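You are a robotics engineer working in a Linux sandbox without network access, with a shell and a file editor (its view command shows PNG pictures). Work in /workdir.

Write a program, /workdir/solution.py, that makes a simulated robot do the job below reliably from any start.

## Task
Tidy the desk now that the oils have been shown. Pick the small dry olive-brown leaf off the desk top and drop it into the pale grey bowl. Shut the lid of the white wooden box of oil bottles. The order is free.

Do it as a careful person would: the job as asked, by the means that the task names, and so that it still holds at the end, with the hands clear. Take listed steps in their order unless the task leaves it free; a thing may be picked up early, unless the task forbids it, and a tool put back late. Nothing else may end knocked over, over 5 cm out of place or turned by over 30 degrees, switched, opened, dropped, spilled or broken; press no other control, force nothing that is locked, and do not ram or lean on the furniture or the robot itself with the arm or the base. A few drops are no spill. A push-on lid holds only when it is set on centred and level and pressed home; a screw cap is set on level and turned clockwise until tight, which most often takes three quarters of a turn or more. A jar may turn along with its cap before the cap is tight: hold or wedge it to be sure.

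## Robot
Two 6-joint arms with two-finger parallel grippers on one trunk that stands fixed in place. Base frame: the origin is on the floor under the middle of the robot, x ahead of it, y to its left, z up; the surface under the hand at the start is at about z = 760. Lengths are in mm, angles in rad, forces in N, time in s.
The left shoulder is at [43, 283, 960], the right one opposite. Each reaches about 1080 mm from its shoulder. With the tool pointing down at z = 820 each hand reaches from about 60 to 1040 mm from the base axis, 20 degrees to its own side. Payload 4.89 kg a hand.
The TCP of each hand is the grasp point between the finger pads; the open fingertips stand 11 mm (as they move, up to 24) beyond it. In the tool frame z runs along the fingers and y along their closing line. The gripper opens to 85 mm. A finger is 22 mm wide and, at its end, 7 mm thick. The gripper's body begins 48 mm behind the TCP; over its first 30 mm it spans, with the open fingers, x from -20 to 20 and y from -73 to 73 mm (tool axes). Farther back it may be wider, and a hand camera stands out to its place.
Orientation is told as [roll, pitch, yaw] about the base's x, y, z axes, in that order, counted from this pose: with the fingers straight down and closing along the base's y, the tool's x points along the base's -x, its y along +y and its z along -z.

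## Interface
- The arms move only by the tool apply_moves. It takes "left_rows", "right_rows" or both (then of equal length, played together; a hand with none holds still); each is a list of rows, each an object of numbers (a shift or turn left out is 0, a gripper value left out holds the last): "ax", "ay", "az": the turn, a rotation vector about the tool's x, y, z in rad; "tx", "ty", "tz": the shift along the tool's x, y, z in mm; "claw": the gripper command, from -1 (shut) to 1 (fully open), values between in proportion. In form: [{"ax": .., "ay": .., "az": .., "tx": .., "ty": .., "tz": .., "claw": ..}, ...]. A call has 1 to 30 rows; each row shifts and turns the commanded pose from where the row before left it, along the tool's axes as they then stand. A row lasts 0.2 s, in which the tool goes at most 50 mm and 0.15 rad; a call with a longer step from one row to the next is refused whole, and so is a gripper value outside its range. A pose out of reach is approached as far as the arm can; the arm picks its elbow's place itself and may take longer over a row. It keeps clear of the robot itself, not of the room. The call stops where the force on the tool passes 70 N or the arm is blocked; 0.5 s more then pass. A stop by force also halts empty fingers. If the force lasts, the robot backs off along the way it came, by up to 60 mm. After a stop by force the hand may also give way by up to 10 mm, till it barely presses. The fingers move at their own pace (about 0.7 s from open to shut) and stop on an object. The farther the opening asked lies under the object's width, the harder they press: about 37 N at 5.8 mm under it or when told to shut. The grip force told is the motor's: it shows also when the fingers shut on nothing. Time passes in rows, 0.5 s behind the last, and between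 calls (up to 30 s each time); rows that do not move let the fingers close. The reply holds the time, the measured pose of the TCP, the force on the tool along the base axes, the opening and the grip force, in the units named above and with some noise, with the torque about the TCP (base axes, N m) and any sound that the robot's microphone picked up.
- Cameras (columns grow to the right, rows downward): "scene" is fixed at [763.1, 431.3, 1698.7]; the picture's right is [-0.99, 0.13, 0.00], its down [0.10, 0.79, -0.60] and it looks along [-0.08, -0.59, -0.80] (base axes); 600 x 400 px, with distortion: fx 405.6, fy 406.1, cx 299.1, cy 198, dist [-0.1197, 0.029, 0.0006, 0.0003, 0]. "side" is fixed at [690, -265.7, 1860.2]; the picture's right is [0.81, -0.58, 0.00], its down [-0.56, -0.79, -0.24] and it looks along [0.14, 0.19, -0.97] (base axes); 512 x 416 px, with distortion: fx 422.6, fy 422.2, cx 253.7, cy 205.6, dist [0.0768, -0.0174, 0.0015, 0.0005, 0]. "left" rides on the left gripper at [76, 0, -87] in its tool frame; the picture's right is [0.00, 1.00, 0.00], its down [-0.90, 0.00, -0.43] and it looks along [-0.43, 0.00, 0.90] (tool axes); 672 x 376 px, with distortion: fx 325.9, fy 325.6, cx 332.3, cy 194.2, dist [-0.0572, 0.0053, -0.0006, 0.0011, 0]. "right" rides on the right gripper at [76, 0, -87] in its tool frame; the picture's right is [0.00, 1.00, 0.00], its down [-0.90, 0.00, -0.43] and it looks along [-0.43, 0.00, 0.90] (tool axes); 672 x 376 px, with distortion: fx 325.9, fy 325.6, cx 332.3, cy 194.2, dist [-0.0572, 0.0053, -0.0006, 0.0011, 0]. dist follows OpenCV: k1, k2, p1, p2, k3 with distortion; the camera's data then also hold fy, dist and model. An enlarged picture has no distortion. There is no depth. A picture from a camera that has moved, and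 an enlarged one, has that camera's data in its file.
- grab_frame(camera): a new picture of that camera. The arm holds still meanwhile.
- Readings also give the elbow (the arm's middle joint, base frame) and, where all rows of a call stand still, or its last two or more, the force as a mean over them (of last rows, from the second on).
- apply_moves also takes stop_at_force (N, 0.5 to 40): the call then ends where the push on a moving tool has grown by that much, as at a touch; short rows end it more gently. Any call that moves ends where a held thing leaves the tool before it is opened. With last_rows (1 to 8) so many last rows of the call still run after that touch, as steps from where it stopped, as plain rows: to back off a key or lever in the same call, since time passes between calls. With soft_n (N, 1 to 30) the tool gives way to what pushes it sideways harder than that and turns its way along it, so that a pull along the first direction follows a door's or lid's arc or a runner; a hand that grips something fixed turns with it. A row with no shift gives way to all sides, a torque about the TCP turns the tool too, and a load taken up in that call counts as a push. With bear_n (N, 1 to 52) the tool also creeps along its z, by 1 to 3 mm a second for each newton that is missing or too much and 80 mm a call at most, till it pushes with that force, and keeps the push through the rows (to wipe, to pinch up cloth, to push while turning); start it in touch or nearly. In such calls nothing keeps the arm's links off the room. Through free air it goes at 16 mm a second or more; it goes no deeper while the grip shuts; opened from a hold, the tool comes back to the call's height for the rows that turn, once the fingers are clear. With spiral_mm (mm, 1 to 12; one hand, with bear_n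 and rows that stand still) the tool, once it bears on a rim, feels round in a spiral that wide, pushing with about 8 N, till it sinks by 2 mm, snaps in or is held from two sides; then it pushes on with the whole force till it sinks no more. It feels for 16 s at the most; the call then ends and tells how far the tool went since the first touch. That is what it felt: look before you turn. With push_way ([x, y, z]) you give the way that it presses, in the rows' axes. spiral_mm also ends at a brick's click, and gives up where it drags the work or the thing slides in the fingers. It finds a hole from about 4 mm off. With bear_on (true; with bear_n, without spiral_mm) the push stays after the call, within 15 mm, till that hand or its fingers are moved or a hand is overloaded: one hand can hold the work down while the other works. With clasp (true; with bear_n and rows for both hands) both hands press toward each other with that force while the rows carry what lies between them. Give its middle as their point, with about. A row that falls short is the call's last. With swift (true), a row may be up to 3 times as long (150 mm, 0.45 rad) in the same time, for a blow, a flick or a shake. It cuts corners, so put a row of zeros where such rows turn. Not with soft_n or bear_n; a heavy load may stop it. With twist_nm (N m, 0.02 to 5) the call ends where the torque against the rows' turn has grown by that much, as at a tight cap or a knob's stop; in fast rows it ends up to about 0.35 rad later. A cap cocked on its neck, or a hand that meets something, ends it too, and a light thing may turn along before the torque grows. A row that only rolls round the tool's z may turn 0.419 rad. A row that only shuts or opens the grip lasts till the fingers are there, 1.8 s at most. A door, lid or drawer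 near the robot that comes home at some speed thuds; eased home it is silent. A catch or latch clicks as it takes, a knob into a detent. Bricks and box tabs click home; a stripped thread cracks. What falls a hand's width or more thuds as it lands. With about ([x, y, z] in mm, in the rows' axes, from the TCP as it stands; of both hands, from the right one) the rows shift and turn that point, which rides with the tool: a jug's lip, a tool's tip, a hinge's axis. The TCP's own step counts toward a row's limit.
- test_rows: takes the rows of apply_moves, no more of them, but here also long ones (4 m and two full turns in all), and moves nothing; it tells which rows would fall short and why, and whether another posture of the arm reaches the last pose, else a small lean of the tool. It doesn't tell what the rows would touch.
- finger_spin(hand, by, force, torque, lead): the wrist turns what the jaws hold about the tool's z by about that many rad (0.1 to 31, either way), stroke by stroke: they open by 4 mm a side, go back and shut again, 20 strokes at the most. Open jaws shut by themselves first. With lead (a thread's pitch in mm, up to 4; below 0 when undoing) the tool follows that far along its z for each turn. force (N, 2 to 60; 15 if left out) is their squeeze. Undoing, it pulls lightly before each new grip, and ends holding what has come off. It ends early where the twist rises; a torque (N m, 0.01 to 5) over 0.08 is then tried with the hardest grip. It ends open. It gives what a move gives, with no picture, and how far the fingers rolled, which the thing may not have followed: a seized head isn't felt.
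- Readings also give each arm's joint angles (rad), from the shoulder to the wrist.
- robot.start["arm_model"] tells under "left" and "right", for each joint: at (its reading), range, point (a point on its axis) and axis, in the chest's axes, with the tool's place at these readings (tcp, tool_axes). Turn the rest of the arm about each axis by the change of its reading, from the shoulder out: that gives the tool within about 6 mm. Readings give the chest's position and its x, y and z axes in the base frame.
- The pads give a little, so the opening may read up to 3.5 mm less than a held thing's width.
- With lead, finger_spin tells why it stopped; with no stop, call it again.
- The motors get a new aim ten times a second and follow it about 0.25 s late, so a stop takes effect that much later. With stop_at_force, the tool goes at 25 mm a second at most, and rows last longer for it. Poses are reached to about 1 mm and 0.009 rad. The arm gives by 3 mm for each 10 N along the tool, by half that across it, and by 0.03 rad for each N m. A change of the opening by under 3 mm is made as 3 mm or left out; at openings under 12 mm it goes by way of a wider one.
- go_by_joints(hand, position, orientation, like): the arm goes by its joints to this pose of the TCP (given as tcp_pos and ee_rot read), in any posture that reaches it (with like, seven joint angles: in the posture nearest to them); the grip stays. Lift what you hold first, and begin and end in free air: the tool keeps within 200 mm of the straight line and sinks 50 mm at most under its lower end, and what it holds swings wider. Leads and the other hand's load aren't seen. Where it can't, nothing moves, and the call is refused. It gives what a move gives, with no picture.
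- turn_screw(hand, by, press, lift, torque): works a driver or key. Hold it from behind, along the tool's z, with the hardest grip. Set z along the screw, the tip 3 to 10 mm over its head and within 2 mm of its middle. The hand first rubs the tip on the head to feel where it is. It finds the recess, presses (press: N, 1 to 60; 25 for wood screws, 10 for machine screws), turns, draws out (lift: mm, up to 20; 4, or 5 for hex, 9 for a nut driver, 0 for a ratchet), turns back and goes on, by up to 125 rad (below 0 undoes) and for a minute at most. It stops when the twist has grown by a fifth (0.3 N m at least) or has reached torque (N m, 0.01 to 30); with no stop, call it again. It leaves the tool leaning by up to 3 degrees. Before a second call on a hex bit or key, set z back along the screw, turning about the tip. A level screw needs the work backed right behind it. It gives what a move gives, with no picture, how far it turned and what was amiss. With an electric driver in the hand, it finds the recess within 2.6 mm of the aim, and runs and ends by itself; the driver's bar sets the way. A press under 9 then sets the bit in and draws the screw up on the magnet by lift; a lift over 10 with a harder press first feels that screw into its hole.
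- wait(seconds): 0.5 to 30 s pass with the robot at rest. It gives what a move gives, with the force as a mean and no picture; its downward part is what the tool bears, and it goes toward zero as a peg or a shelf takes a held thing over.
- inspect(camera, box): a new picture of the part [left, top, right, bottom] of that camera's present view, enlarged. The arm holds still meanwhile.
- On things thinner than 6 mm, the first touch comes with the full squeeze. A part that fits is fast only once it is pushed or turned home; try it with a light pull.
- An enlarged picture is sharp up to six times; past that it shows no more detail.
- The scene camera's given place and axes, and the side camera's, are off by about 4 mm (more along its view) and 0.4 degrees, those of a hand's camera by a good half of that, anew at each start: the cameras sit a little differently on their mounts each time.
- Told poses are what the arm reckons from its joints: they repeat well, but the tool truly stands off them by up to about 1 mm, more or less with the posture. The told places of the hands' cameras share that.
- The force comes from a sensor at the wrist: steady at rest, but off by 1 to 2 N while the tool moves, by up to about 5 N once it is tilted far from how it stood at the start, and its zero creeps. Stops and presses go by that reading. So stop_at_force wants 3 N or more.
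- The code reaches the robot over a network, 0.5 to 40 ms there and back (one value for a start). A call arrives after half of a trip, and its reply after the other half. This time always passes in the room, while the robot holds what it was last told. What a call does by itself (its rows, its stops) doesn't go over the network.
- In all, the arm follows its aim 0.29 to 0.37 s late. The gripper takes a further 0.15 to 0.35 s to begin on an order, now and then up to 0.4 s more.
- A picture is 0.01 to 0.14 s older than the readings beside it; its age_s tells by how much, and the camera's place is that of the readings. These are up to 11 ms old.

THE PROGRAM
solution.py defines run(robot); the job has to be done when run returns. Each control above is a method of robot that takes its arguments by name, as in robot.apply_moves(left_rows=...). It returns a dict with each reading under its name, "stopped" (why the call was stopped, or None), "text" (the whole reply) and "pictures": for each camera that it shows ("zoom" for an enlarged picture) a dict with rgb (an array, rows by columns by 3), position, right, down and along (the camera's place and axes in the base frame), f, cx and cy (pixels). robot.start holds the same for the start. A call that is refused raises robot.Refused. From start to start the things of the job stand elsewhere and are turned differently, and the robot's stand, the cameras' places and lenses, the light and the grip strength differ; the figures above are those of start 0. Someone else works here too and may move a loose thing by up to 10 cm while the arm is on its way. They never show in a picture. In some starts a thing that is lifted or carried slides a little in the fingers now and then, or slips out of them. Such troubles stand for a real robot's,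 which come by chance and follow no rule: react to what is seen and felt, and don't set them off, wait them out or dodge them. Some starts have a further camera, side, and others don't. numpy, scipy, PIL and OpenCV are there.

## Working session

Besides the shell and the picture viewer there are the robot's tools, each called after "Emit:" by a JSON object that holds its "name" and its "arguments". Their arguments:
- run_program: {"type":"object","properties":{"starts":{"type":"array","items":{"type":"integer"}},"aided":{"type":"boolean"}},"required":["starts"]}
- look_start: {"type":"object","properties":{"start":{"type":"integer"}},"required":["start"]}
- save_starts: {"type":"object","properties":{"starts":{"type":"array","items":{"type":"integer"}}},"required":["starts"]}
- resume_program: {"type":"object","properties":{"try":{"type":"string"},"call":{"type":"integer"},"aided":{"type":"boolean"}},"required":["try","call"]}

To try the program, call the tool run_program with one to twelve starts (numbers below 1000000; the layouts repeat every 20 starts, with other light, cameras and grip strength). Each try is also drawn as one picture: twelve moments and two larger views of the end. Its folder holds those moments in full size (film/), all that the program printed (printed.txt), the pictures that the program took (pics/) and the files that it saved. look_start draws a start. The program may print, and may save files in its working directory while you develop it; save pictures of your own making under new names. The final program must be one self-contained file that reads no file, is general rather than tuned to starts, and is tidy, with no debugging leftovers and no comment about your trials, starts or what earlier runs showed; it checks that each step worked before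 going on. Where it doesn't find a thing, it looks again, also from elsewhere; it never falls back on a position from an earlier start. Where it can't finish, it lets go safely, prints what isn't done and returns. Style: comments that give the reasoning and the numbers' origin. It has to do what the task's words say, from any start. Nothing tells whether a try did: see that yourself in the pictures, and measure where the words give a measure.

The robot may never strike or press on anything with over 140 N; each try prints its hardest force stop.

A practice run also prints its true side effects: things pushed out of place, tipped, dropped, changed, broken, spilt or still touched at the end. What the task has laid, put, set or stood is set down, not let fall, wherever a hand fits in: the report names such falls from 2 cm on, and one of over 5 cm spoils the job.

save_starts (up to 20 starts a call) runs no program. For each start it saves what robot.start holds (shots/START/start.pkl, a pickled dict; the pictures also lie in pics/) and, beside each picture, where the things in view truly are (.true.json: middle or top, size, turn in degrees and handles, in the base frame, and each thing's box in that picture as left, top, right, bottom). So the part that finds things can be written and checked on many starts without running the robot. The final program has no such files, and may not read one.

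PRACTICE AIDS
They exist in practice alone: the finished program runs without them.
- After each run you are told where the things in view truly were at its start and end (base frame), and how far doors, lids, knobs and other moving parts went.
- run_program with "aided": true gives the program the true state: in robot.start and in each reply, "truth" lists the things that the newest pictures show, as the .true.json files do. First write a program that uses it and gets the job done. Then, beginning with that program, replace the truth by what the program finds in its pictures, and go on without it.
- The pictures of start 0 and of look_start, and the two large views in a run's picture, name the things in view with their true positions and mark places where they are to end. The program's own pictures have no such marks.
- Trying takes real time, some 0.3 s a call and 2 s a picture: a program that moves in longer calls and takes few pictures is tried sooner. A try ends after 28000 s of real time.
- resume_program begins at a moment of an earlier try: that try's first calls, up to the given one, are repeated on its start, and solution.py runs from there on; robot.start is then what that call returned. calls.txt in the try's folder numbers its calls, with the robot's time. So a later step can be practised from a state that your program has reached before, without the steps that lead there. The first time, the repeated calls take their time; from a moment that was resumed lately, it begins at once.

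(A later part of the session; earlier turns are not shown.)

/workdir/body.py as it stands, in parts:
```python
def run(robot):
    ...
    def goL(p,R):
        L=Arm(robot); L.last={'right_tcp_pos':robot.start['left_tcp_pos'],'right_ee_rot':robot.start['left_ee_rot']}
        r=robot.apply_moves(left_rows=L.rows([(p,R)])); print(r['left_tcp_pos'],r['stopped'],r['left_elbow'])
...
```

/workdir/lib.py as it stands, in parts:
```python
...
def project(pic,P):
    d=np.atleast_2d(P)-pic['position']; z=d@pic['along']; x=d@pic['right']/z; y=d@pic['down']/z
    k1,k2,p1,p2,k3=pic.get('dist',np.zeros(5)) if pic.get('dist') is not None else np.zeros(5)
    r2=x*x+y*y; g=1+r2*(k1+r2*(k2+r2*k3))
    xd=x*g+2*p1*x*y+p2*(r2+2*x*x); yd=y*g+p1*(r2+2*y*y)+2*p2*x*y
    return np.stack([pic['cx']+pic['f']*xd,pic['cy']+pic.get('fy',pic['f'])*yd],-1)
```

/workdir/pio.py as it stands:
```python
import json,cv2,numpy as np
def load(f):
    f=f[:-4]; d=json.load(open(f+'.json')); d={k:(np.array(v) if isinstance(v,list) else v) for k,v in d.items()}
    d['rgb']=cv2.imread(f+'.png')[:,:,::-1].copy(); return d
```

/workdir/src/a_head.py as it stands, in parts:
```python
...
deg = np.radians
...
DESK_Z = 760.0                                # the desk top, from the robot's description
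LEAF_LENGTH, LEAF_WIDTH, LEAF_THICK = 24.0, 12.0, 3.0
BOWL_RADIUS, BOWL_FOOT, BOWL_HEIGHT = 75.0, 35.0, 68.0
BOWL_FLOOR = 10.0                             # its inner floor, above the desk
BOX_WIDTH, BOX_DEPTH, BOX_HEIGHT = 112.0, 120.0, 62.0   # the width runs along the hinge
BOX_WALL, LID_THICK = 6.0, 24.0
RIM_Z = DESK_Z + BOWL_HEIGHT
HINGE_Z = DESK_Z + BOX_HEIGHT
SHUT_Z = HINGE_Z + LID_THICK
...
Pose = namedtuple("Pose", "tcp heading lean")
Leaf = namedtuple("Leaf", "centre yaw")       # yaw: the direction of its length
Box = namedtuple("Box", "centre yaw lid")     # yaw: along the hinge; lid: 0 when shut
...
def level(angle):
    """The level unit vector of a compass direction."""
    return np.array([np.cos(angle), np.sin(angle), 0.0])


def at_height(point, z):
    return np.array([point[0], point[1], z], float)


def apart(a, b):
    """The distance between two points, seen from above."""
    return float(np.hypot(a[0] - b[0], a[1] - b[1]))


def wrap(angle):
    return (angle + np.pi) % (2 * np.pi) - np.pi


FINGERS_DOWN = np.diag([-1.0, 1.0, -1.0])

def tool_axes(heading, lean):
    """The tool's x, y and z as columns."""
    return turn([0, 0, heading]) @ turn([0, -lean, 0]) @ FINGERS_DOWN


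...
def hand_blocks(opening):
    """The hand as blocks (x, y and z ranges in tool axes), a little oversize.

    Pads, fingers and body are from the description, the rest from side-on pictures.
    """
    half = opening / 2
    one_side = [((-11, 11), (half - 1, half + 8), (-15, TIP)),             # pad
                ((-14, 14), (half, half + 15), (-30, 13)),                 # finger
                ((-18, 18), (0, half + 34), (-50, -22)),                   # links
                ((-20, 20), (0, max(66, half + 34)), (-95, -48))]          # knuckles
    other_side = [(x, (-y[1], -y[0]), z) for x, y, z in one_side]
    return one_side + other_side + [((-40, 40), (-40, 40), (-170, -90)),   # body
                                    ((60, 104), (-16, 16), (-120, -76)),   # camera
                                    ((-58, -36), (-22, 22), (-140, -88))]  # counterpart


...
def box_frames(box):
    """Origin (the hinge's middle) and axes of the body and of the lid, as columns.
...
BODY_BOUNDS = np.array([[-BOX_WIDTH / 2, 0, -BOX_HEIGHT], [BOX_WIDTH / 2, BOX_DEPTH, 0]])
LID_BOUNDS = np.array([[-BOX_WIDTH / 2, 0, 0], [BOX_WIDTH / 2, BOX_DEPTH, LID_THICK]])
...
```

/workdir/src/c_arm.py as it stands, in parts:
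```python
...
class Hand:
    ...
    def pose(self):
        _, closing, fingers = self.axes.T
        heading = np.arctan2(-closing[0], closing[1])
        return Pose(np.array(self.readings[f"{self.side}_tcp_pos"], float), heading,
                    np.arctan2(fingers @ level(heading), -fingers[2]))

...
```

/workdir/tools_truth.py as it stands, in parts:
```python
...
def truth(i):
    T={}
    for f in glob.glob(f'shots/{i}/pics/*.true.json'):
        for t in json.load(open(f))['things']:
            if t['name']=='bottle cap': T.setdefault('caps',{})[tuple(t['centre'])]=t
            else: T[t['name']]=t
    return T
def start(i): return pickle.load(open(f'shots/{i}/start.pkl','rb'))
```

```bash
cd /workdir; python3 - <<'E'
from lib import *; from tools_truth import *
np.set_printoptions(precision=2,suppress=True)
def col(pic,P):
    q=np.round(project(pic,P)).astype(int); ok=(q[:,0]>=0)&(q[:,1]>=0)&(q[:,0]<pic['rgb'].shape[1])&(q[:,1]<pic['rgb'].shape[0])
    if not ok.any(): return np.full(3,np.nan)
    return np.median(pic['rgb'][q[ok,1],q[ok,0]].astype(float),0)
f=lambda c:'%3.0f %3.0f %3.0f h%.2f s%.2f'%(*c,(c[1]-c[2])/(c[0]-c[2]+1e-6),(c.max()-c.min())/c.max())
tiles=[]
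for i in range(20):
    s=start(i);T=truth(i); pic=s['pictures']['right']; c=np.array(T['dry leaf']['centre']); b=np.array(T['slop bowl']['centre']); b[2]=828
    ring=np.array([[np.cos(a),np.sin(a),0] for a in np.linspace(0,6.28,30)])
    print(i,'desk',f(col(pic,c+30*ring)),'| leaf',f(col(pic,c+2*ring)),'| bowl',f(col(pic,b+40*ring)))
E
```

```text
0 desk 198 126  58 h0.48 s0.70 | leaf 147 113  52 h0.64 s0.65 | bowl 164 163 152 h0.91 s0.07
1 desk 175 105  38 h0.49 s0.78 | leaf 141 106  48 h0.62 s0.66 | bowl 185 182 172 h0.80 s0.07
2 desk 175 105  39 h0.49 s0.78 | leaf 137 103  49 h0.61 s0.64 | bowl 158 150 138 h0.59 s0.12
3 desk 194 106  44 h0.42 s0.78 | leaf 150 106  52 h0.55 s0.65 | bowl 204 182 165 h0.44 s0.19
4 desk 192 120  50 h0.49 s0.74 | leaf 138 107  55 h0.63 s0.60 | bowl 188 184 174 h0.67 s0.08
5 desk 187 112  43 h0.48 s0.77 | leaf 126  92  36 h0.61 s0.71 | bowl 183 174 154 h0.67 s0.16
6 desk 194 119  49 h0.48 s0.75 | leaf 138 102  48 h0.60 s0.66 | bowl 188 177 159 h0.62 s0.15
7 desk 182 102  43 h0.43 s0.76 | leaf 155 112  52 h0.58 s0.66 | bowl 182 170 154 h0.56 s0.15
8 desk 221 134  52 h0.48 s0.77 | leaf 159 120  54 h0.63 s0.66 | bowl 246 238 212 h0.77 s0.13
9 desk 189 114  45 h0.48 s0.76 | leaf 133  97  46 h0.59 s0.65 | bowl 178 168 156 h0.59 s0.12
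10 desk 186 116  50 h0.48 s0.73 | leaf 134  89  41 h0.52 s0.69 | bowl 170 166 154 h0.69 s0.09
11 desk 191 118  45 h0.50 s0.76 | leaf 146 112  54 h0.64 s0.63 | bowl 180 178 167 h0.78 s0.07
12 desk 204 131  64 h0.48 s0.69 | leaf 134  90  44 h0.52 s0.67 | bowl 182 178 176 h0.25 s0.03
13 desk 172 103  42 h0.47 s0.76 | leaf 120  87  37 h0.60 s0.69 | bowl 161 158 148 h0.73 s0.08
14 desk  76  70  54 h0.72 s0.28 | leaf  75  65  55 h0.50 s0.27 | bowl 216 203 173 h0.70 s0.20
15 desk 184 110  40 h0.48 s0.78 | leaf 138  89  32 h0.54 s0.77 | bowl 198 186 168 h0.60 s0.16
16 desk 182 110  43 h0.48 s0.76 | leaf 141 105  48 h0.61 s0.66 | bowl 181 176 162 h0.71 s0.10
17 desk 152  84  31 h0.44 s0.80 | leaf 118  78  32 h0.53 s0.73 | bowl 149 134 118 h0.50 s0.21
18 desk 166 106  38 h0.53 s0.77 | leaf 119  94  45 h0.66 s0.62 | bowl 162 162 151 h0.96 s0.07
19 desk 220 147  66 h0.53 s0.70 | leaf 156 122  61 h0.65 s0.61 | bowl 210 204 194 h0.67 s0.07
```

```bash
cd /workdir; cat > feat.py <<'E'
from lib import *; from pio import *; import json,glob
rows=[]
for run in ('008_start37','008_start27','008_start34'):
    L=json.load(open(f'runs/{run}/log.json')); F=[f for f in sorted(glob.glob(f'runs/{run}/pics/*_right.png')) if '/000_' not in f]
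    for l,f in zip(L,F):
        if l['tag'] not in('survey','leaf','low','done','in'): continue
        pic=load(f); c=np.array(l['dry leaf']['centre'])
        if c[2]>780 and l['tag']!='in': continue
        g=np.arange(-45,45,0.6); X,Y=np.meshgrid(c[0]+g,c[1]+g)
        q=project(pic,np.stack([X.ravel(),Y.ravel(),np.full(X.size,c[2])],1)).astype(np.float32).reshape(*X.shape,2)
        if not(0<q[75,75,0]<672 and 0<q[75,75,1]<376): continue
        im=cv2.remap(pic['rgb'],q[...,0],q[...,1],cv2.INTER_LINEAR); a=cv2.GaussianBlur(im.astype(np.float32),(0,0),1.5)+1
        R,G,B=a.transpose(2,0,1); h=(G-B)/np.maximum(R-B,8); gr=np.log(G/R)
        v=lambda x,s:cv2.applyColorMap(np.clip(128+(x-np.median(x))*s,0,255).astype(np.uint8),cv2.COLORMAP_JET)
        t=im[:,:,::-1].copy(); y=np.radians(l['dry leaf']['yaw']); 
        for s in(-1,1): cv2.circle(t,(int(75+s*20*np.cos(y)),int(75+s*20*np.sin(y))),1,(255,0,0),-1)
        rows.append(np.hstack([t,v(h,600),v(gr,500)]))
while len(rows)%4: rows.append(rows[0]*0)
cv2.imwrite('v/m.png',np.vstack([np.hstack(rows[k:k+4]) for k in range(0,len(rows),4)]))
E
python3 feat.py
```

```text
(no output)
```

View /workdir/v/m.png

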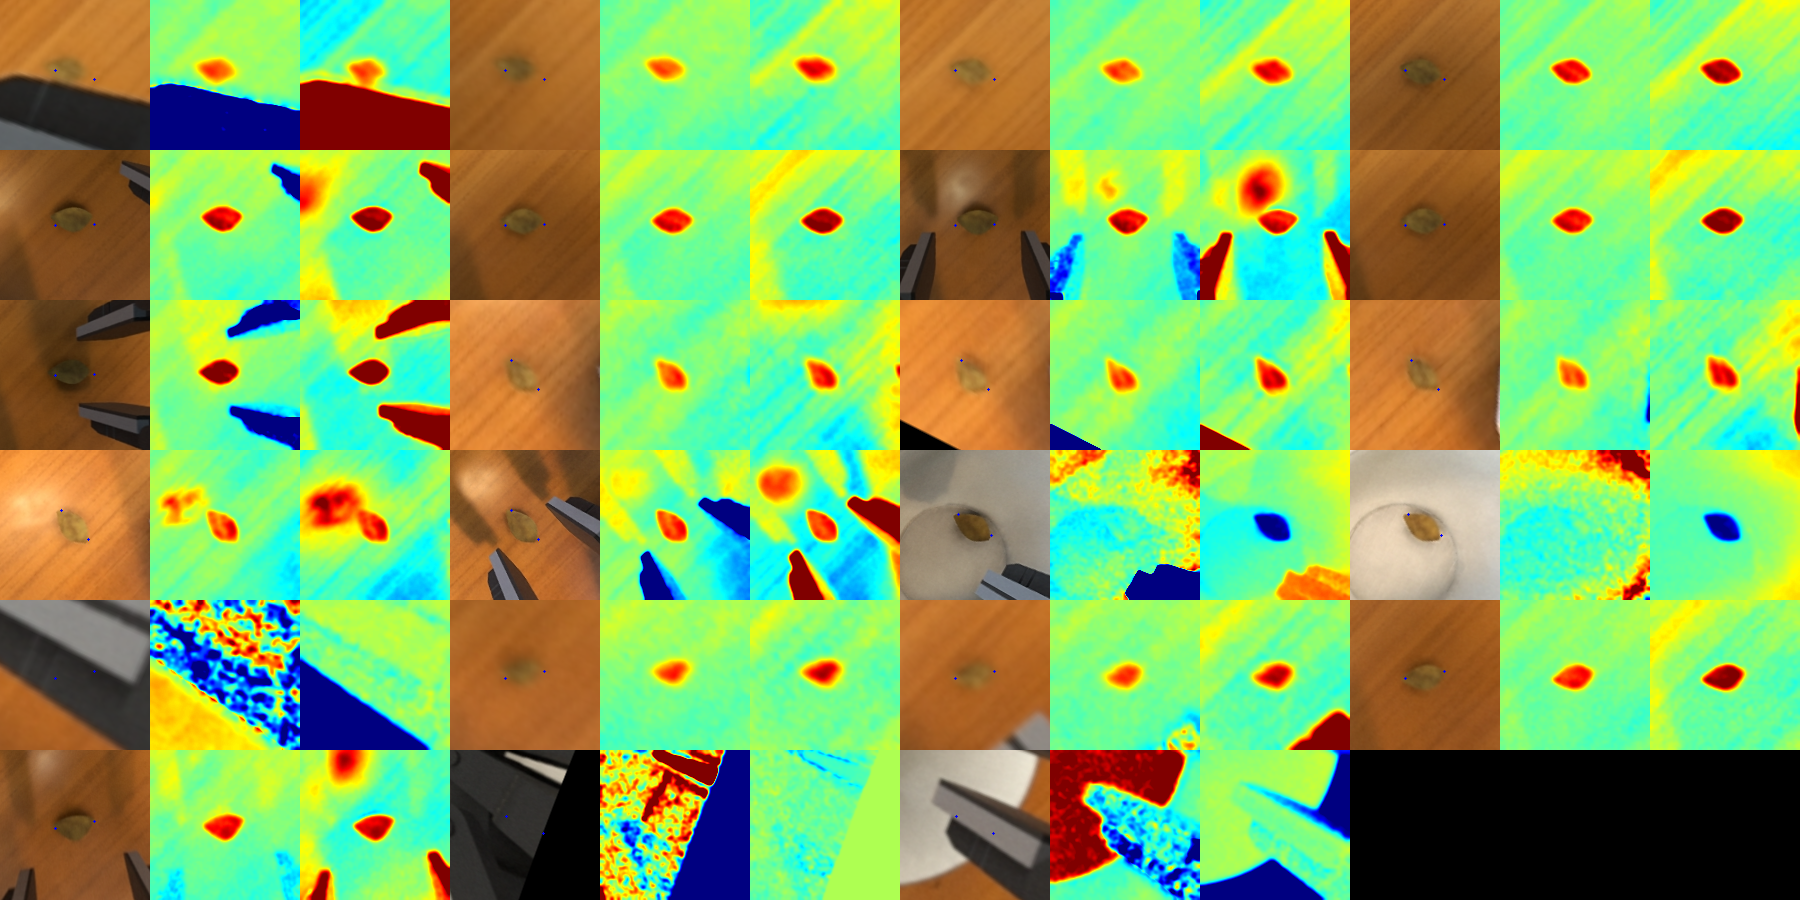

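```bash
cd /workdir/src; cat > b_see.py <<'E'

# ------------------------------------------------------------------------------ seeing

def blur(image, sigma):
    return cv2.GaussianBlur(np.asarray(image, np.float32), (0, 0), sigma)


def disc(radius, size):
    offsets = np.arange(-size, size + 1)
    return (np.hypot(*np.meshgrid(offsets, offsets)) <= radius).astype(np.float32)


def correlate(image, kernel):
    return cv2.filter2D(np.asarray(image, np.float32), -1, kernel.astype(np.float32),
                        borderType=cv2.BORDER_CONSTANT)


def saturation(rgb):
    return 1 - rgb.min(axis=-1) / np.maximum(rgb.max(axis=-1), 1)


def is_pale(rgb):
    """White or grey: under a warm lamp that has a saturation up to 0.3, the desk about 0.75."""
    return (saturation(rgb) < 0.36) & (rgb.max(axis=-1) > 55)


def is_woody(rgb):
    """Orange to olive: the bare desk, and the leaf on it."""
    return (saturation(rgb) > 0.42) & (rgb[..., 0] > rgb[..., 1]) & (rgb[..., 1] > rgb[..., 2] + 6)


def peaks(score, spacing, count):
    """Rows and columns of the highest local maxima, best first."""
    rows, columns = np.nonzero((score == ndimage.maximum_filter(score, spacing)) & (score > 0))
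    best = np.argsort(-score[rows, columns])[:count]
    return list(zip(rows[best], columns[best]))


class View:
    """A picture with its camera. The hand's own camera is told where the fingers are."""

    def __init__(self, picture, pose=None, opening=0.0):
        self.camera = picture
        self.position = np.asarray(picture["position"], float)
        self.axes = np.column_stack([picture[name] for name in ("right", "down", "along")])
        self.rgb = picture["rgb"].astype(np.float32)
        self.clear = np.ones(self.rgb.shape[:2], np.uint8)
        if pose is not None:
            tool = tool_axes(pose.heading, pose.lean)
            for block in hand_blocks(opening)[:8]:      # the rest is behind the camera
                local = (pose.tcp + corners(block) @ tool.T - self.position) @ self.axes
                outline = local[:, :2] / local[:, 2:] * picture["f"] + [picture["cx"], picture["cy"]]
                cv2.fillConvexPoly(self.clear, cv2.convexHull(outline.astype(np.int32)), 0)
            self.clear = cv2.erode(self.clear, np.ones((13, 13)))   # 2 mm of mounting error

    def pixels(self, points):
        """Columns and rows of points (OpenCV's lens model); -1 for those far out of view."""
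        local = (points - self.position) @ self.axes
        depth = np.maximum(local[..., 2], 1)
        x, y = local[..., 0] / depth, local[..., 1] / depth
        k1, k2, p1, p2, k3 = self.camera.get("dist", np.zeros(5))
        r2 = x * x + y * y
        radial = 1 + r2 * (k1 + r2 * (k2 + r2 * k3))
        column = self.camera["cx"] + self.camera["f"] * (x * radial + 2 * p1 * x * y + p2 * (r2 + 2 * x * x))
        row = self.camera["cy"] + self.camera["f"] * (y * radial + 2 * p2 * x * y + p1 * (r2 + 2 * y * y))
        return np.where(r2[..., None] < 2.2, np.stack([column, row], -1), -1).astype(np.float32)

    def sample(self, image, points):
        """The image's values at a 2-D array of points, and which of them can be seen."""
        pixels = self.pixels(points)
        values = cv2.remap(image, pixels, None, cv2.INTER_LINEAR, borderMode=cv2.BORDER_REPLICATE)
        return values, cv2.remap(self.clear, pixels, None, cv2.INTER_NEAREST) > 0

    def from_above(self, z, scale, around=None, half=520.0):
        """The picture redrawn as a map of the level plane z, scale mm a pixel.

        Returns its colours, which pixels were seen and each pixel's place. By default the
        map is centred where the camera looks.
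        """
        if around is None:
            around = self.position + self.axes[:, 2] * (z - self.position[2]) / self.axes[2, 2]
        offsets = np.arange(-half, half, scale)
        x, y = np.meshgrid(around[0] + offsets, around[1] + offsets)
        places = np.stack([x, y, np.full_like(x, z)], axis=-1)
        return (*self.sample(self.rgb, places), places)


def see_leaves(view, around=None, half=520.0):
    """Leaf-like spots on the desk, the likeliest first.

    The leaf is about as bright as the wood's shadows and knots, but its hue (0 for red, 1
    for yellow) lies 0.1 to 0.2 above the wood's, which shadows hardly change.
    """
    rgb, seen, places = view.from_above(DESK_Z + LEAF_THICK, 1.0, around, half)
    rgb = blur(rgb, 1.0)
    red, green, blue = np.moveaxis(rgb, -1, 0)
    wood = is_woody(rgb) & seen

    def excess(feature):
        """Over the mean of the wood nearby."""
        return (feature - blur(feature * wood, 20) / (blur(wood, 20) + 1e-3)) * wood

    # The lamp's glint is yellowish too, but unlike the leaf it adds much blue.
    glint = np.maximum(excess(np.log(blue + 10)) - 0.15, 0)
    olive = blur(excess((green - blue) / np.maximum(red - blue, 10)) - 0.25 * glint, 1.0)
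    found = []
    for row, column in peaks(np.where(olive > 0.05, blur(olive, 3), 0), 25, 40):
        window = np.s_[max(row - 32, 0):row + 33, max(column - 32, 0):column + 33]
        contrast = olive[row, column]
        labels, _ = ndimage.label(olive[window] > 0.45 * contrast)
        spot = labels == labels[row - window[0].start, column - window[1].start]
        if not 120 < spot.sum() < 480:              # an almond of 24 x 15 covers 250 mm^2
            continue
        points = places[window][spot]
        spread, directions = np.linalg.eigh(np.cov(points[:, :2].T))
        width, length = 4 * np.sqrt(spread)         # an ellipse's diameters
        distance = ndimage.distance_transform_edt(~spot)
        ring = (distance > 4) & (distance < 14) & seen[window]
        bare = ring & wood[window] & (np.abs(olive[window]) < 0.4 * contrast)
        if (17 < length < 34 and 9 < width < 22 and contrast < 0.33
                and seen[window][distance < 3].all() and bare.sum() > 0.6 * max(ring.sum(), 500)
                and red[window][spot].mean() < 0.97 * red[window][bare].mean()):
            score = min(contrast, 0.15) * (bare.sum() / ring.sum()) ** 2
            found.append((score, Leaf(at_height(points.mean(axis=0), DESK_Z),
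                                      np.arctan2(directions[1, 1], directions[0, 1]))))
    return [leaf for _, leaf in sorted(found, key=lambda entry: -entry[0])]


def bowl_match(view):
    """The best match of a pale disc with the rim's radius: its score (0 to 1) and centre."""
    scale = 2.0
    rgb, seen, places = view.from_above(RIM_Z, scale)
    radius = BOWL_RADIUS / scale
    size = int(radius) + 4
    # In blue the bowl is three times as bright as the desk. All clear edges count alike,
    # so the score is the share of the rim along which it gets brighter inward.
    by_row, by_column = np.gradient(blur(np.log(rgb[..., 2] + 15), 1.0))
    usable = cv2.erode(seen.astype(np.uint8), np.ones((5, 5)))
    weight = usable / (np.hypot(by_row, by_column) + 0.03)
    x, y = np.meshgrid(np.arange(-size, size + 1), np.arange(-size, size + 1))
    rim = np.exp(-0.5 * (np.hypot(x, y) - radius) ** 2)
    rim /= rim.sum()
    inward = -(correlate(by_column * weight, rim * x) + correlate(by_row * weight, rim * y)) / radius
    inside = disc(radius - 3, size)
    pale = correlate(is_pale(rgb) & seen, inside) / (correlate(seen, inside) + 1)
    score = inward / np.maximum(correlate(usable, rim), 0.5) * (pale > 0.8)
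    best = np.unravel_index(score.argmax(), score.shape)
    return score[best], places[best]


def see_bowl(view):
    """The middle of the bowl's rim, or None."""
    score, centre = bowl_match(view)
    return centre if score > 0.5 else None


def see_leaf_in_bowl(view, bowl):
    """Is there a leaf-sized patch of colour on the bowl's grey inside?"""
    rgb, seen, places = view.from_above(DESK_Z + BOWL_FLOOR, 1.0, bowl, 130)
    share = (view.position[2] - RIM_Z) / (view.position[2] - DESK_Z - BOWL_FLOOR)
    at_rim = view.position + share * (places - view.position)   # where each ray passes the rim
    inside = seen & (np.linalg.norm(at_rim - bowl, axis=-1) < BOWL_RADIUS - 6)
    if not inside.any():
        return False
    colour = saturation(blur(rgb, 1.0))
    labels, _ = ndimage.label(inside & (colour > np.median(colour[inside]) + 0.22))
    return any(60 < area < 700 for area in np.bincount(labels.ravel())[1:])


def box_edges(box, eye):
    """Points on those edges of body and lid that face the eye, and the edges' directions."""
    hinge, body, lid = box_frames(box)
    parts = ((body, BODY_BOUNDS), (lid, LID_BOUNDS))
    points, directions = [], []
    for axes, bounds in parts:
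        mouth = np.array([[BOX_WALL - BOX_WIDTH / 2, BOX_WALL, 0],
                          [BOX_WIDTH / 2 - BOX_WALL, BOX_DEPTH - BOX_WALL, 0]])
        for block in (bounds, mouth):
            for a, b in itertools.combinations(np.unique(corners(block.T), axis=0), 2):
                if np.count_nonzero(a != b) == 1:
                    shares = np.linspace(0.1, 0.9, int(np.abs(b - a).max() / 12) + 1)[:, None]
                    points.extend(hinge + (a + shares * (b - a)) @ axes.T)
                    directions.extend([axes @ np.sign(b - a)] * len(shares))
    points, directions = np.array(points), np.array(directions)
    shown = np.ones(len(points), bool)
    for axes, (low, high) in parts:     # slab test of the line of sight, on blocks 0.5 mm smaller
        start, ray = (points - hinge) @ axes, (eye - points) @ axes + 1e-9
        cuts = np.stack([(low + 0.5 - start) / ray, (high - 0.5 - start) / ray])
        shown &= np.maximum(cuts.min(axis=0).max(axis=1), 0) > cuts.max(axis=0).min(axis=1)
    if box.lid < deg(5):                # shut: the joint is a hairline, the mouth is hidden
        shown &= np.abs(points[:, 2] - HINGE_Z) > 1
    return points[shown], directions[shown]


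class BoxFit:
    """Scores boxes by how well their edges lie on the picture's edges (0 to 1)."""

    def __init__(self, view, tolerance):
        self.view = view
        by_row, by_column = np.gradient(blur(np.log(view.rgb[..., 2] + 15), tolerance))
        # Scaled so that any clear step in brightness counts as nearly 1.
        self.slopes = np.dstack([by_column, by_row]) / (np.hypot(by_row, by_column) + 0.06 / tolerance)[..., None]

    def best(self, box, shifts, yaws, lids):
        """The best (score, box) among all these changes of a box."""
        moves = np.array([[x, y, 0] for x in shifts for y in shifts])
        results = []
        for yaw, lid in itertools.product(yaws, lids):
            trial = Box(box.centre, box.yaw + yaw, box.lid + lid)
            points, directions = box_edges(trial, self.view.position)
            along = self.view.pixels(points + directions) - self.view.pixels(points)
            across = along[:, ::-1] * [1, -1] / (np.linalg.norm(along, axis=1, keepdims=True) + 1e-6)
            slopes, seen = self.view.sample(self.slopes, points + moves[:, None])
            scores = (np.abs((slopes * across).sum(axis=-1)) * seen).sum(axis=1)
            scores /= np.maximum(seen.sum(axis=1), 0.7 * len(points))
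            results.append((scores.max(), trial._replace(centre=box.centre + moves[scores.argmax()])))
        return max(results, key=lambda result: result[0])


def fit_box(view, guesses, shut):
    """The best (score, box) near these guessed centres, from coarse to fine."""
    lid_steps = np.array([0] if shut else [-1, 0, 1])
    steps = np.arange(-2, 3)
    results = []
    for centre in guesses:
        pixel = np.linalg.norm(centre - view.position) / view.camera["f"]   # its size there
        coarse, fine = BoxFit(view, max(3.0 / pixel, 1.0)), BoxFit(view, 1.0)
        reach = 30 if shut else 9       # caps pin the centre down better than a white patch
        for quarter in deg([0, 90] if shut else [0, 90, 180, 270]):
            box = Box(centre, quarter, 0.0 if shut else deg(90))
            _, box = coarse.best(box, np.arange(-reach, reach + 1, 3), deg(np.arange(0, 90, 6)), [0])
            _, box = coarse.best(box, 2 * steps, deg(2) * steps, deg(12) * lid_steps)
            _, box = coarse.best(box, steps, deg(2) * steps[1:-1], deg(5) * lid_steps)
            results.append(fine.best(box, steps, deg(1) * steps[1:-1], deg(2) * lid_steps))
    return max(results, key=lambda result: result[0], default=(0.0, None))


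def cap_clusters(view):
    """Middles of groups of white bottle caps (21 mm across) in dark surroundings."""
    scale = 2.0
    rgb, seen, places = view.from_above(HINGE_Z + 3, scale)
    shade = np.log(rgb[..., 2] + 15)
    cap, surround = disc(8 / scale, 10), disc(18 / scale, 10) - disc(12 / scale, 10)
    contrast = correlate(shade, cap / cap.sum() - surround / surround.sum())
    whole = correlate(is_pale(rgb) & seen, cap) > 0.9 * cap.sum()
    caps = np.array([places[peak] for peak in peaks(contrast * whole * (contrast > 0.35), 9, 40)])
    if len(caps) == 0:
        return []
    # The caps stand 35 mm apart in three rows of three: all within 55 mm of the middle one.
    near = np.linalg.norm(caps[:, None] - caps, axis=-1) < 58
    group = caps[near[near.sum(axis=1).argmax()]]
    if len(group) < 5:
        return []
    middle = np.array(cv2.minAreaRect(group[:, :2].astype(np.float32))[0])
    return [at_height(middle, DESK_Z)]


def white_patches(view):
    """Middles of pale areas as large as the lid."""
    scale = 2.0
    rgb, seen, places = view.from_above(SHUT_Z, scale)
    lid, surround = disc(52 / scale, 60), disc(115 / scale, 60) - disc(90 / scale, 60)
    pale = is_pale(rgb) & seen
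    filled = correlate(pale, lid / lid.sum())
    score = blur(filled - correlate(pale, surround / surround.sum()), 4) * (filled > 0.85)
    return [at_height(places[peak], DESK_Z) for peak in peaks(score, 50, 4)]


def lid_is_plain(view, box):
    """Is the top of this shut box pale and even, apart from its faint lettering?"""
    hinge, _, lid = box_frames(box)
    along, front = np.meshgrid(np.arange(-48, 49, 2), np.arange(8, 113, 2))
    rgb, seen = view.sample(view.rgb, hinge + np.dstack([along, front, along * 0 + LID_THICK]) @ lid.T)
    if seen.mean() < 0.7:
        return False
    rgb = rgb[seen]
    return (is_pale(rgb) & (rgb[:, 1] > 0.7 * np.median(rgb[:, 1]))).mean() > 0.9


def see_box(view):
    """The box, open (known by its caps) or shut, or None."""
    score, box = fit_box(view, cap_clusters(view), shut=False)
    if score > 0.5:
        return box
    for centre in white_patches(view):
        score, box = fit_box(view, [centre], shut=True)
        if score > 0.55 and lid_is_plain(view, box):
            return box
    return None

E
python3 - <<'E'
s=open('/workdir/src/a_head.py').read()
s=s.replace('''FINGERS_DOWN = np''','''def corners(ranges):
    return np.array(list(itertools.product(*ranges)), float)


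FINGERS_DOWN = np''')
s=s.replace("((60, 104), (-16, 16), (-120, -76)),   # camera","((62, 100), (-16, 16), (-120, -80)),   # camera")
open('/workdir/src/a_head.py','w').write(s)
E
cd /workdir; cat > ev.py <<'E'
import sys,glob,json,time
src=''.join(open('/workdir/src/'+f).read() for f in('a_head.py','b_see.py','c_arm.py')); exec(src)
from pio import load; from tools_truth import truth,start
def tbox(l):
    yaw=np.arctan2(-l['axis'][1],-l['axis'][0]); return Box(at_height(np.array(l['pivot'])+60*level(yaw-np.pi/2),760),yaw,deg(l['now']))
def items(pat,tags=None):
    for run in sorted(glob.glob('runs/'+pat)):
        try: L=json.load(open(run+'/log.json'))
        except Exception: continue
        F=[f for f in sorted(glob.glob(run+'/pics/*.png')) if '/000_' not in f]
        for l,f in zip(L,F):
            if tags and l['tag'] not in tags: continue
            v=View(load(f),Pose(np.array(l['tcp']),l['heading'],l['lean']),l['width']) if f.endswith('right.png') else View(load(f))
            yield f[5:].replace('/pics','')[:-4]+' '+l['tag'],v,l
def starts(cams=('scene','side','right')):
    for i in range(20):
        s=start(i); T=truth(i)
        for c in cams:
            p=s['pictures'][c]
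            yield f'{i} {c}',(View(p,Pose(np.array(s['right_tcp_pos']),0,0),85) if c=='right' else View(p)),T
def vis(v,P): return bool(v.sample(v.rgb,np.array(P,float).reshape(1,-1,3))[1].all())
def drawbox(v,b,im,col=(0,255,0)):
    for q in v.pixels(box_edges(b,v.position)[0]): cv2.circle(im,(int(q[0]),int(q[1])),1,col,-1)
E
cat > t1.py <<'E'
from ev import *
import itertools
for name,v,T in itertools.chain(items('008*',('survey','leaf','low','hover','box','shut','bowl','over','in','done')),starts()):
    t=time.time(); c=np.array(T['dry leaf']['centre']); Ls=see_leaves(v); t1=time.time()-t
    s,b=bowl_match(v)
    e=[round(apart(l.centre,c)) for l in Ls]
    good=[l for l in Ls if apart(l.centre,c)<15]
    print(f'{name:32s} leaf vis',int(vis(v,c)),e,[round(np.degrees(wrap(2*(l.yaw-deg(T["dry leaf"]["yaw"])))/2)) for l in good],'| bowl vis',int(vis(v,at_height(T['slop bowl']['centre'],828))),'%.2f'%s,round(apart(b,T['slop bowl']['centre'])),'in',int(see_leaf_in_bowl(v,b)) if s>0.5 else '-')
E
python3 t1.py > o.txt; python3 - <<'E'
L=open('/workdir/o.txt').read().replace('008_start','').replace('_right','').split('\n')
L=[' '.join(l.split()) for l in L]
h=(len(L)+1)//2
for a,b in zip(L[:h],L[h:]+['']): print(f'{a:68s}{b}')
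E
```

```text
21/005 survey leaf vis 1 [4] [-2] | bowl vis 1 0.88 3 in 0          0 side leaf vis 1 [3, 312] [-2] | bowl vis 1 0.88 3 in 0
21/007 survey leaf vis 1 [4] [-3] | bowl vis 1 0.85 3 in 0          0 right leaf vis 1 [2] [-4] | bowl vis 0 0.42 701 in -
21/010 survey leaf vis 1 [3] [-4] | bowl vis 1 0.88 1 in 0          1 scene leaf vis 1 [4] [-6] | bowl vis 1 0.86 6 in 0
21/012 box leaf vis 0 [] [] | bowl vis 0 0.36 529 in -              1 side leaf vis 1 [6] [-5] | bowl vis 1 0.84 8 in 0
21/019 shut leaf vis 0 [] [] | bowl vis 0 0.43 296 in -             1 right leaf vis 0 [] [] | bowl vis 0 0.71 12 in 0
21/022 leaf leaf vis 1 [3] [-2] | bowl vis 0 0.39 373 in -          2 scene leaf vis 1 [10] [-4] | bowl vis 1 0.85 7 in 0
21/025 hover leaf vis 1 [2] [-4] | bowl vis 0 0.37 0 in -           2 side leaf vis 1 [4] [-3] | bowl vis 1 0.83 3 in 0
21/028 low leaf vis 1 [2] [-4] | bowl vis 0 0.40 3 in -             2 right leaf vis 1 [3] [-3] | bowl vis 0 0.68 13 in 0
21/035 leaf leaf vis 1 [2] [-4] | bowl vis 0 0.46 3 in -            3 scene leaf vis 1 [2] [-1] | bowl vis 1 0.80 1 in 0
21/039 hover leaf vis 1 [2] [-3] | bowl vis 0 0.48 2 in -           3 side leaf vis 1 [5] [-3] | bowl vis 1 0.83 6 in 0
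21/041 low leaf vis 1 [2] [-4] | bowl vis 0 0.49 3 in -             3 right leaf vis 0 [] [] | bowl vis 1 0.88 3 in 0
21/048 leaf leaf vis 1 [2] [-3] | bowl vis 0 0.54 3 in 0            4 scene leaf vis 1 [6, 573, 638, 658, 625] [-4] | bowl vis 1 0.85 8 in 0
21/052 hover leaf vis 1 [2] [-4] | bowl vis 0 0.54 5 in 0           4 side leaf vis 1 [7] [-4] | bowl vis 1 0.84 9 in 0
21/054 low leaf vis 1 [2] [-3] | bowl vis 0 0.54 3 in 0             4 right leaf vis 1 [2] [-3] | bowl vis 1 0.80 5 in 0
21/062 bowl leaf vis 0 [] [] | bowl vis 1 0.82 1 in 0               5 scene leaf vis 1 [9, 499] [0] | bowl vis 1 0.87 9 in 0
21/064 over leaf vis 0 [] [] | bowl vis 0 0.80 0 in 0               5 side leaf vis 1 [8] [-5] | bowl vis 1 0.80 9 in 0
21/066 in leaf vis 0 [] [] | bowl vis 0 0.71 1 in 0                 5 right leaf vis 0 [] [] | bowl vis 1 0.86 5 in 0
21/070 done leaf vis 0 [] [] | bowl vis 1 0.83 1 in 0               6 scene leaf vis 1 [9, 470] [2] | bowl vis 1 0.88 10 in 0
27/004 survey leaf vis 1 [2] [-2] | bowl vis 1 0.87 3 in 0          6 side leaf vis 1 [5] [-7] | bowl vis 1 0.80 5 in 0
27/007 survey leaf vis 1 [2] [-3] | bowl vis 1 0.87 3 in 0          6 right leaf vis 1 [4] [-3] | bowl vis 1 0.88 4 in 0
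27/009 survey leaf vis 1 [2] [-3] | bowl vis 1 0.89 3 in 0          7 scene leaf vis 1 [8] [-10] | bowl vis 1 0.82 8 in 0
27/012 box leaf vis 1 [1] [-5] | bowl vis 0 0.40 433 in -           7 side leaf vis 1 [6] [-8] | bowl vis 1 0.86 4 in 0
27/018 shut leaf vis 1 [1] [-6] | bowl vis 0 0.45 259 in -          7 right leaf vis 1 [2] [-4] | bowl vis 1 0.88 3 in 0
27/020 leaf leaf vis 1 [2] [-4] | bowl vis 0 0.39 381 in -          8 scene leaf vis 1 [11] [0] | bowl vis 1 0.86 12 in 0
27/024 hover leaf vis 1 [2] [-2] | bowl vis 0 0.31 251 in -         8 side leaf vis 1 [2, 574, 298] [-6] | bowl vis 1 0.84 1 in 0
27/027 low leaf vis 1 [2] [-3] | bowl vis 0 0.20 11 in -            8 right leaf vis 0 [] [] | bowl vis 1 0.88 3 in 0
27/033 bowl leaf vis 1 [] [] | bowl vis 1 0.81 2 in 1               9 scene leaf vis 1 [14] [0] | bowl vis 1 0.79 10 in 0
27/035 over leaf vis 1 [] [] | bowl vis 1 0.80 2 in 1               9 side leaf vis 1 [7] [-2] | bowl vis 1 0.83 7 in 0
27/038 in leaf vis 1 [] [] | bowl vis 0 0.79 2 in 1                 9 right leaf vis 1 [1] [-3] | bowl vis 0 0.41 448 in -
27/041 done leaf vis 1 [] [] | bowl vis 1 0.83 2 in 1               10 scene leaf vis 1 [2] [-9] | bowl vis 1 0.81 3 in 0
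34/005 survey leaf vis 0 [] [] | bowl vis 1 0.88 1 in 0             10 side leaf vis 1 [] [] | bowl vis 1 0.78 14 in 0
34/007 survey leaf vis 1 [4] [-4] | bowl vis 1 0.85 4 in 0          10 right leaf vis 1 [7] [0] | bowl vis 1 0.82 4 in 0
34/010 survey leaf vis 1 [1] [-8] | bowl vis 1 0.88 1 in 0          11 scene leaf vis 1 [8] [-4] | bowl vis 1 0.81 3 in 0
34/012 box leaf vis 1 [2] [-3] | bowl vis 0 0.39 525 in -           11 side leaf vis 1 [4] [-6] | bowl vis 1 0.80 4 in 0
34/019 shut leaf vis 1 [2] [-4] | bowl vis 0 0.41 302 in -          11 right leaf vis 1 [2] [-2] | bowl vis 0 0.59 472 in 1
34/021 leaf leaf vis 1 [1] [-2] | bowl vis 0 0.41 277 in -          12 scene leaf vis 1 [12, 398] [7] | bowl vis 1 0.85 8 in 0
34/025 hover leaf vis 1 [1] [0] | bowl vis 0 0.40 285 in -          12 side leaf vis 1 [6] [-3] | bowl vis 1 0.88 5 in 0
34/028 low leaf vis 1 [1] [-2] | bowl vis 0 0.04 225 in -           12 right leaf vis 1 [7] [-6] | bowl vis 0 0.69 10 in 0
34/034 bowl leaf vis 1 [] [] | bowl vis 1 0.86 1 in 0               13 scene leaf vis 1 [10] [12] | bowl vis 1 0.83 8 in 0
34/037 over leaf vis 0 [] [] | bowl vis 0 0.78 1 in 0               13 side leaf vis 1 [0] [9] | bowl vis 1 0.85 1 in 0
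34/039 in leaf vis 0 [] [] | bowl vis 0 0.66 1 in 0                 13 right leaf vis 0 [] [] | bowl vis 0 0.64 8 in 0
34/043 done leaf vis 0 [] [] | bowl vis 1 0.83 1 in 0               14 scene leaf vis 1 [7] [0] | bowl vis 1 0.81 8 in 0
37/005 survey leaf vis 0 [] [] | bowl vis 1 0.85 7 in 0             14 side leaf vis 1 [9] [-3] | bowl vis 1 0.86 12 in 0
37/007 survey leaf vis 1 [8] [-1] | bowl vis 0 0.40 294 in -        14 right leaf vis 0 [] [] | bowl vis 1 0.86 2 in 0
37/010 survey leaf vis 1 [4] [-4] | bowl vis 0 0.46 2 in -          15 scene leaf vis 1 [6] [-6] | bowl vis 1 0.84 5 in 0
37/012 box leaf vis 1 [2, 369] [-3] | bowl vis 0 0.39 743 in -      15 side leaf vis 1 [3, 381] [2] | bowl vis 1 0.85 5 in 0
37/019 shut leaf vis 1 [2] [-3] | bowl vis 0 0.44 547 in -          15 right leaf vis 0 [] [] | bowl vis 0 0.60 571 in 1
37/022 leaf leaf vis 1 [4] [0] | bowl vis 0 0.38 533 in -           16 scene leaf vis 1 [5] [-6] | bowl vis 1 0.87 4 in 0
37/025 hover leaf vis 1 [4] [-3] | bowl vis 0 0.34 593 in -         16 side leaf vis 1 [3] [-16] | bowl vis 1 0.86 1 in 0
37/028 low leaf vis 1 [5] [1] | bowl vis 0 0.02 380 in -            16 right leaf vis 0 [159] [] | bowl vis 0 0.40 16 in -
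37/034 leaf leaf vis 1 [3] [-2] | bowl vis 0 0.47 578 in -          17 scene leaf vis 1 [22] [] | bowl vis 1 0.79 15 in 0
37/038 hover leaf vis 1 [3] [-2] | bowl vis 0 0.29 321 in -         17 side leaf vis 1 [631, 576] [] | bowl vis 1 0.83 10 in 0
37/040 low leaf vis 1 [3] [0] | bowl vis 0 0.03 302 in -            17 right leaf vis 0 [] [] | bowl vis 0 0.51 738 in 1
37/047 leaf leaf vis 1 [4] [-1] | bowl vis 0 0.49 574 in -          18 scene leaf vis 1 [12] [-5] | bowl vis 1 0.85 9 in 0
37/050 hover leaf vis 1 [4] [-1] | bowl vis 0 0.36 539 in -         18 side leaf vis 1 [4] [-11] | bowl vis 1 0.83 5 in 0
37/053 low leaf vis 1 [4] [-1] | bowl vis 0 0.23 531 in -           18 right leaf vis 1 [1, 319] [-3] | bowl vis 0 0.39 414 in -
37/059 bowl leaf vis 1 [5] [-2] | bowl vis 0 0.69 6 in 0            19 scene leaf vis 1 [7, 496] [-8] | bowl vis 1 0.86 10 in 0
37/061 over leaf vis 0 [] [] | bowl vis 1 0.73 3 in 0               19 side leaf vis 1 [16] [] | bowl vis 1 0.84 17 in 0
37/064 in leaf vis 0 [] [] | bowl vis 0 0.54 4 in 0                 19 right leaf vis 1 [5] [-2] | bowl vis 1 0.78 2 in 0
37/067 done leaf vis 0 [] [] | bowl vis 1 0.84 3 in 0               
0 scene leaf vis 1 [3] [-10] | bowl vis 1 0.81 4 in 0               
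```

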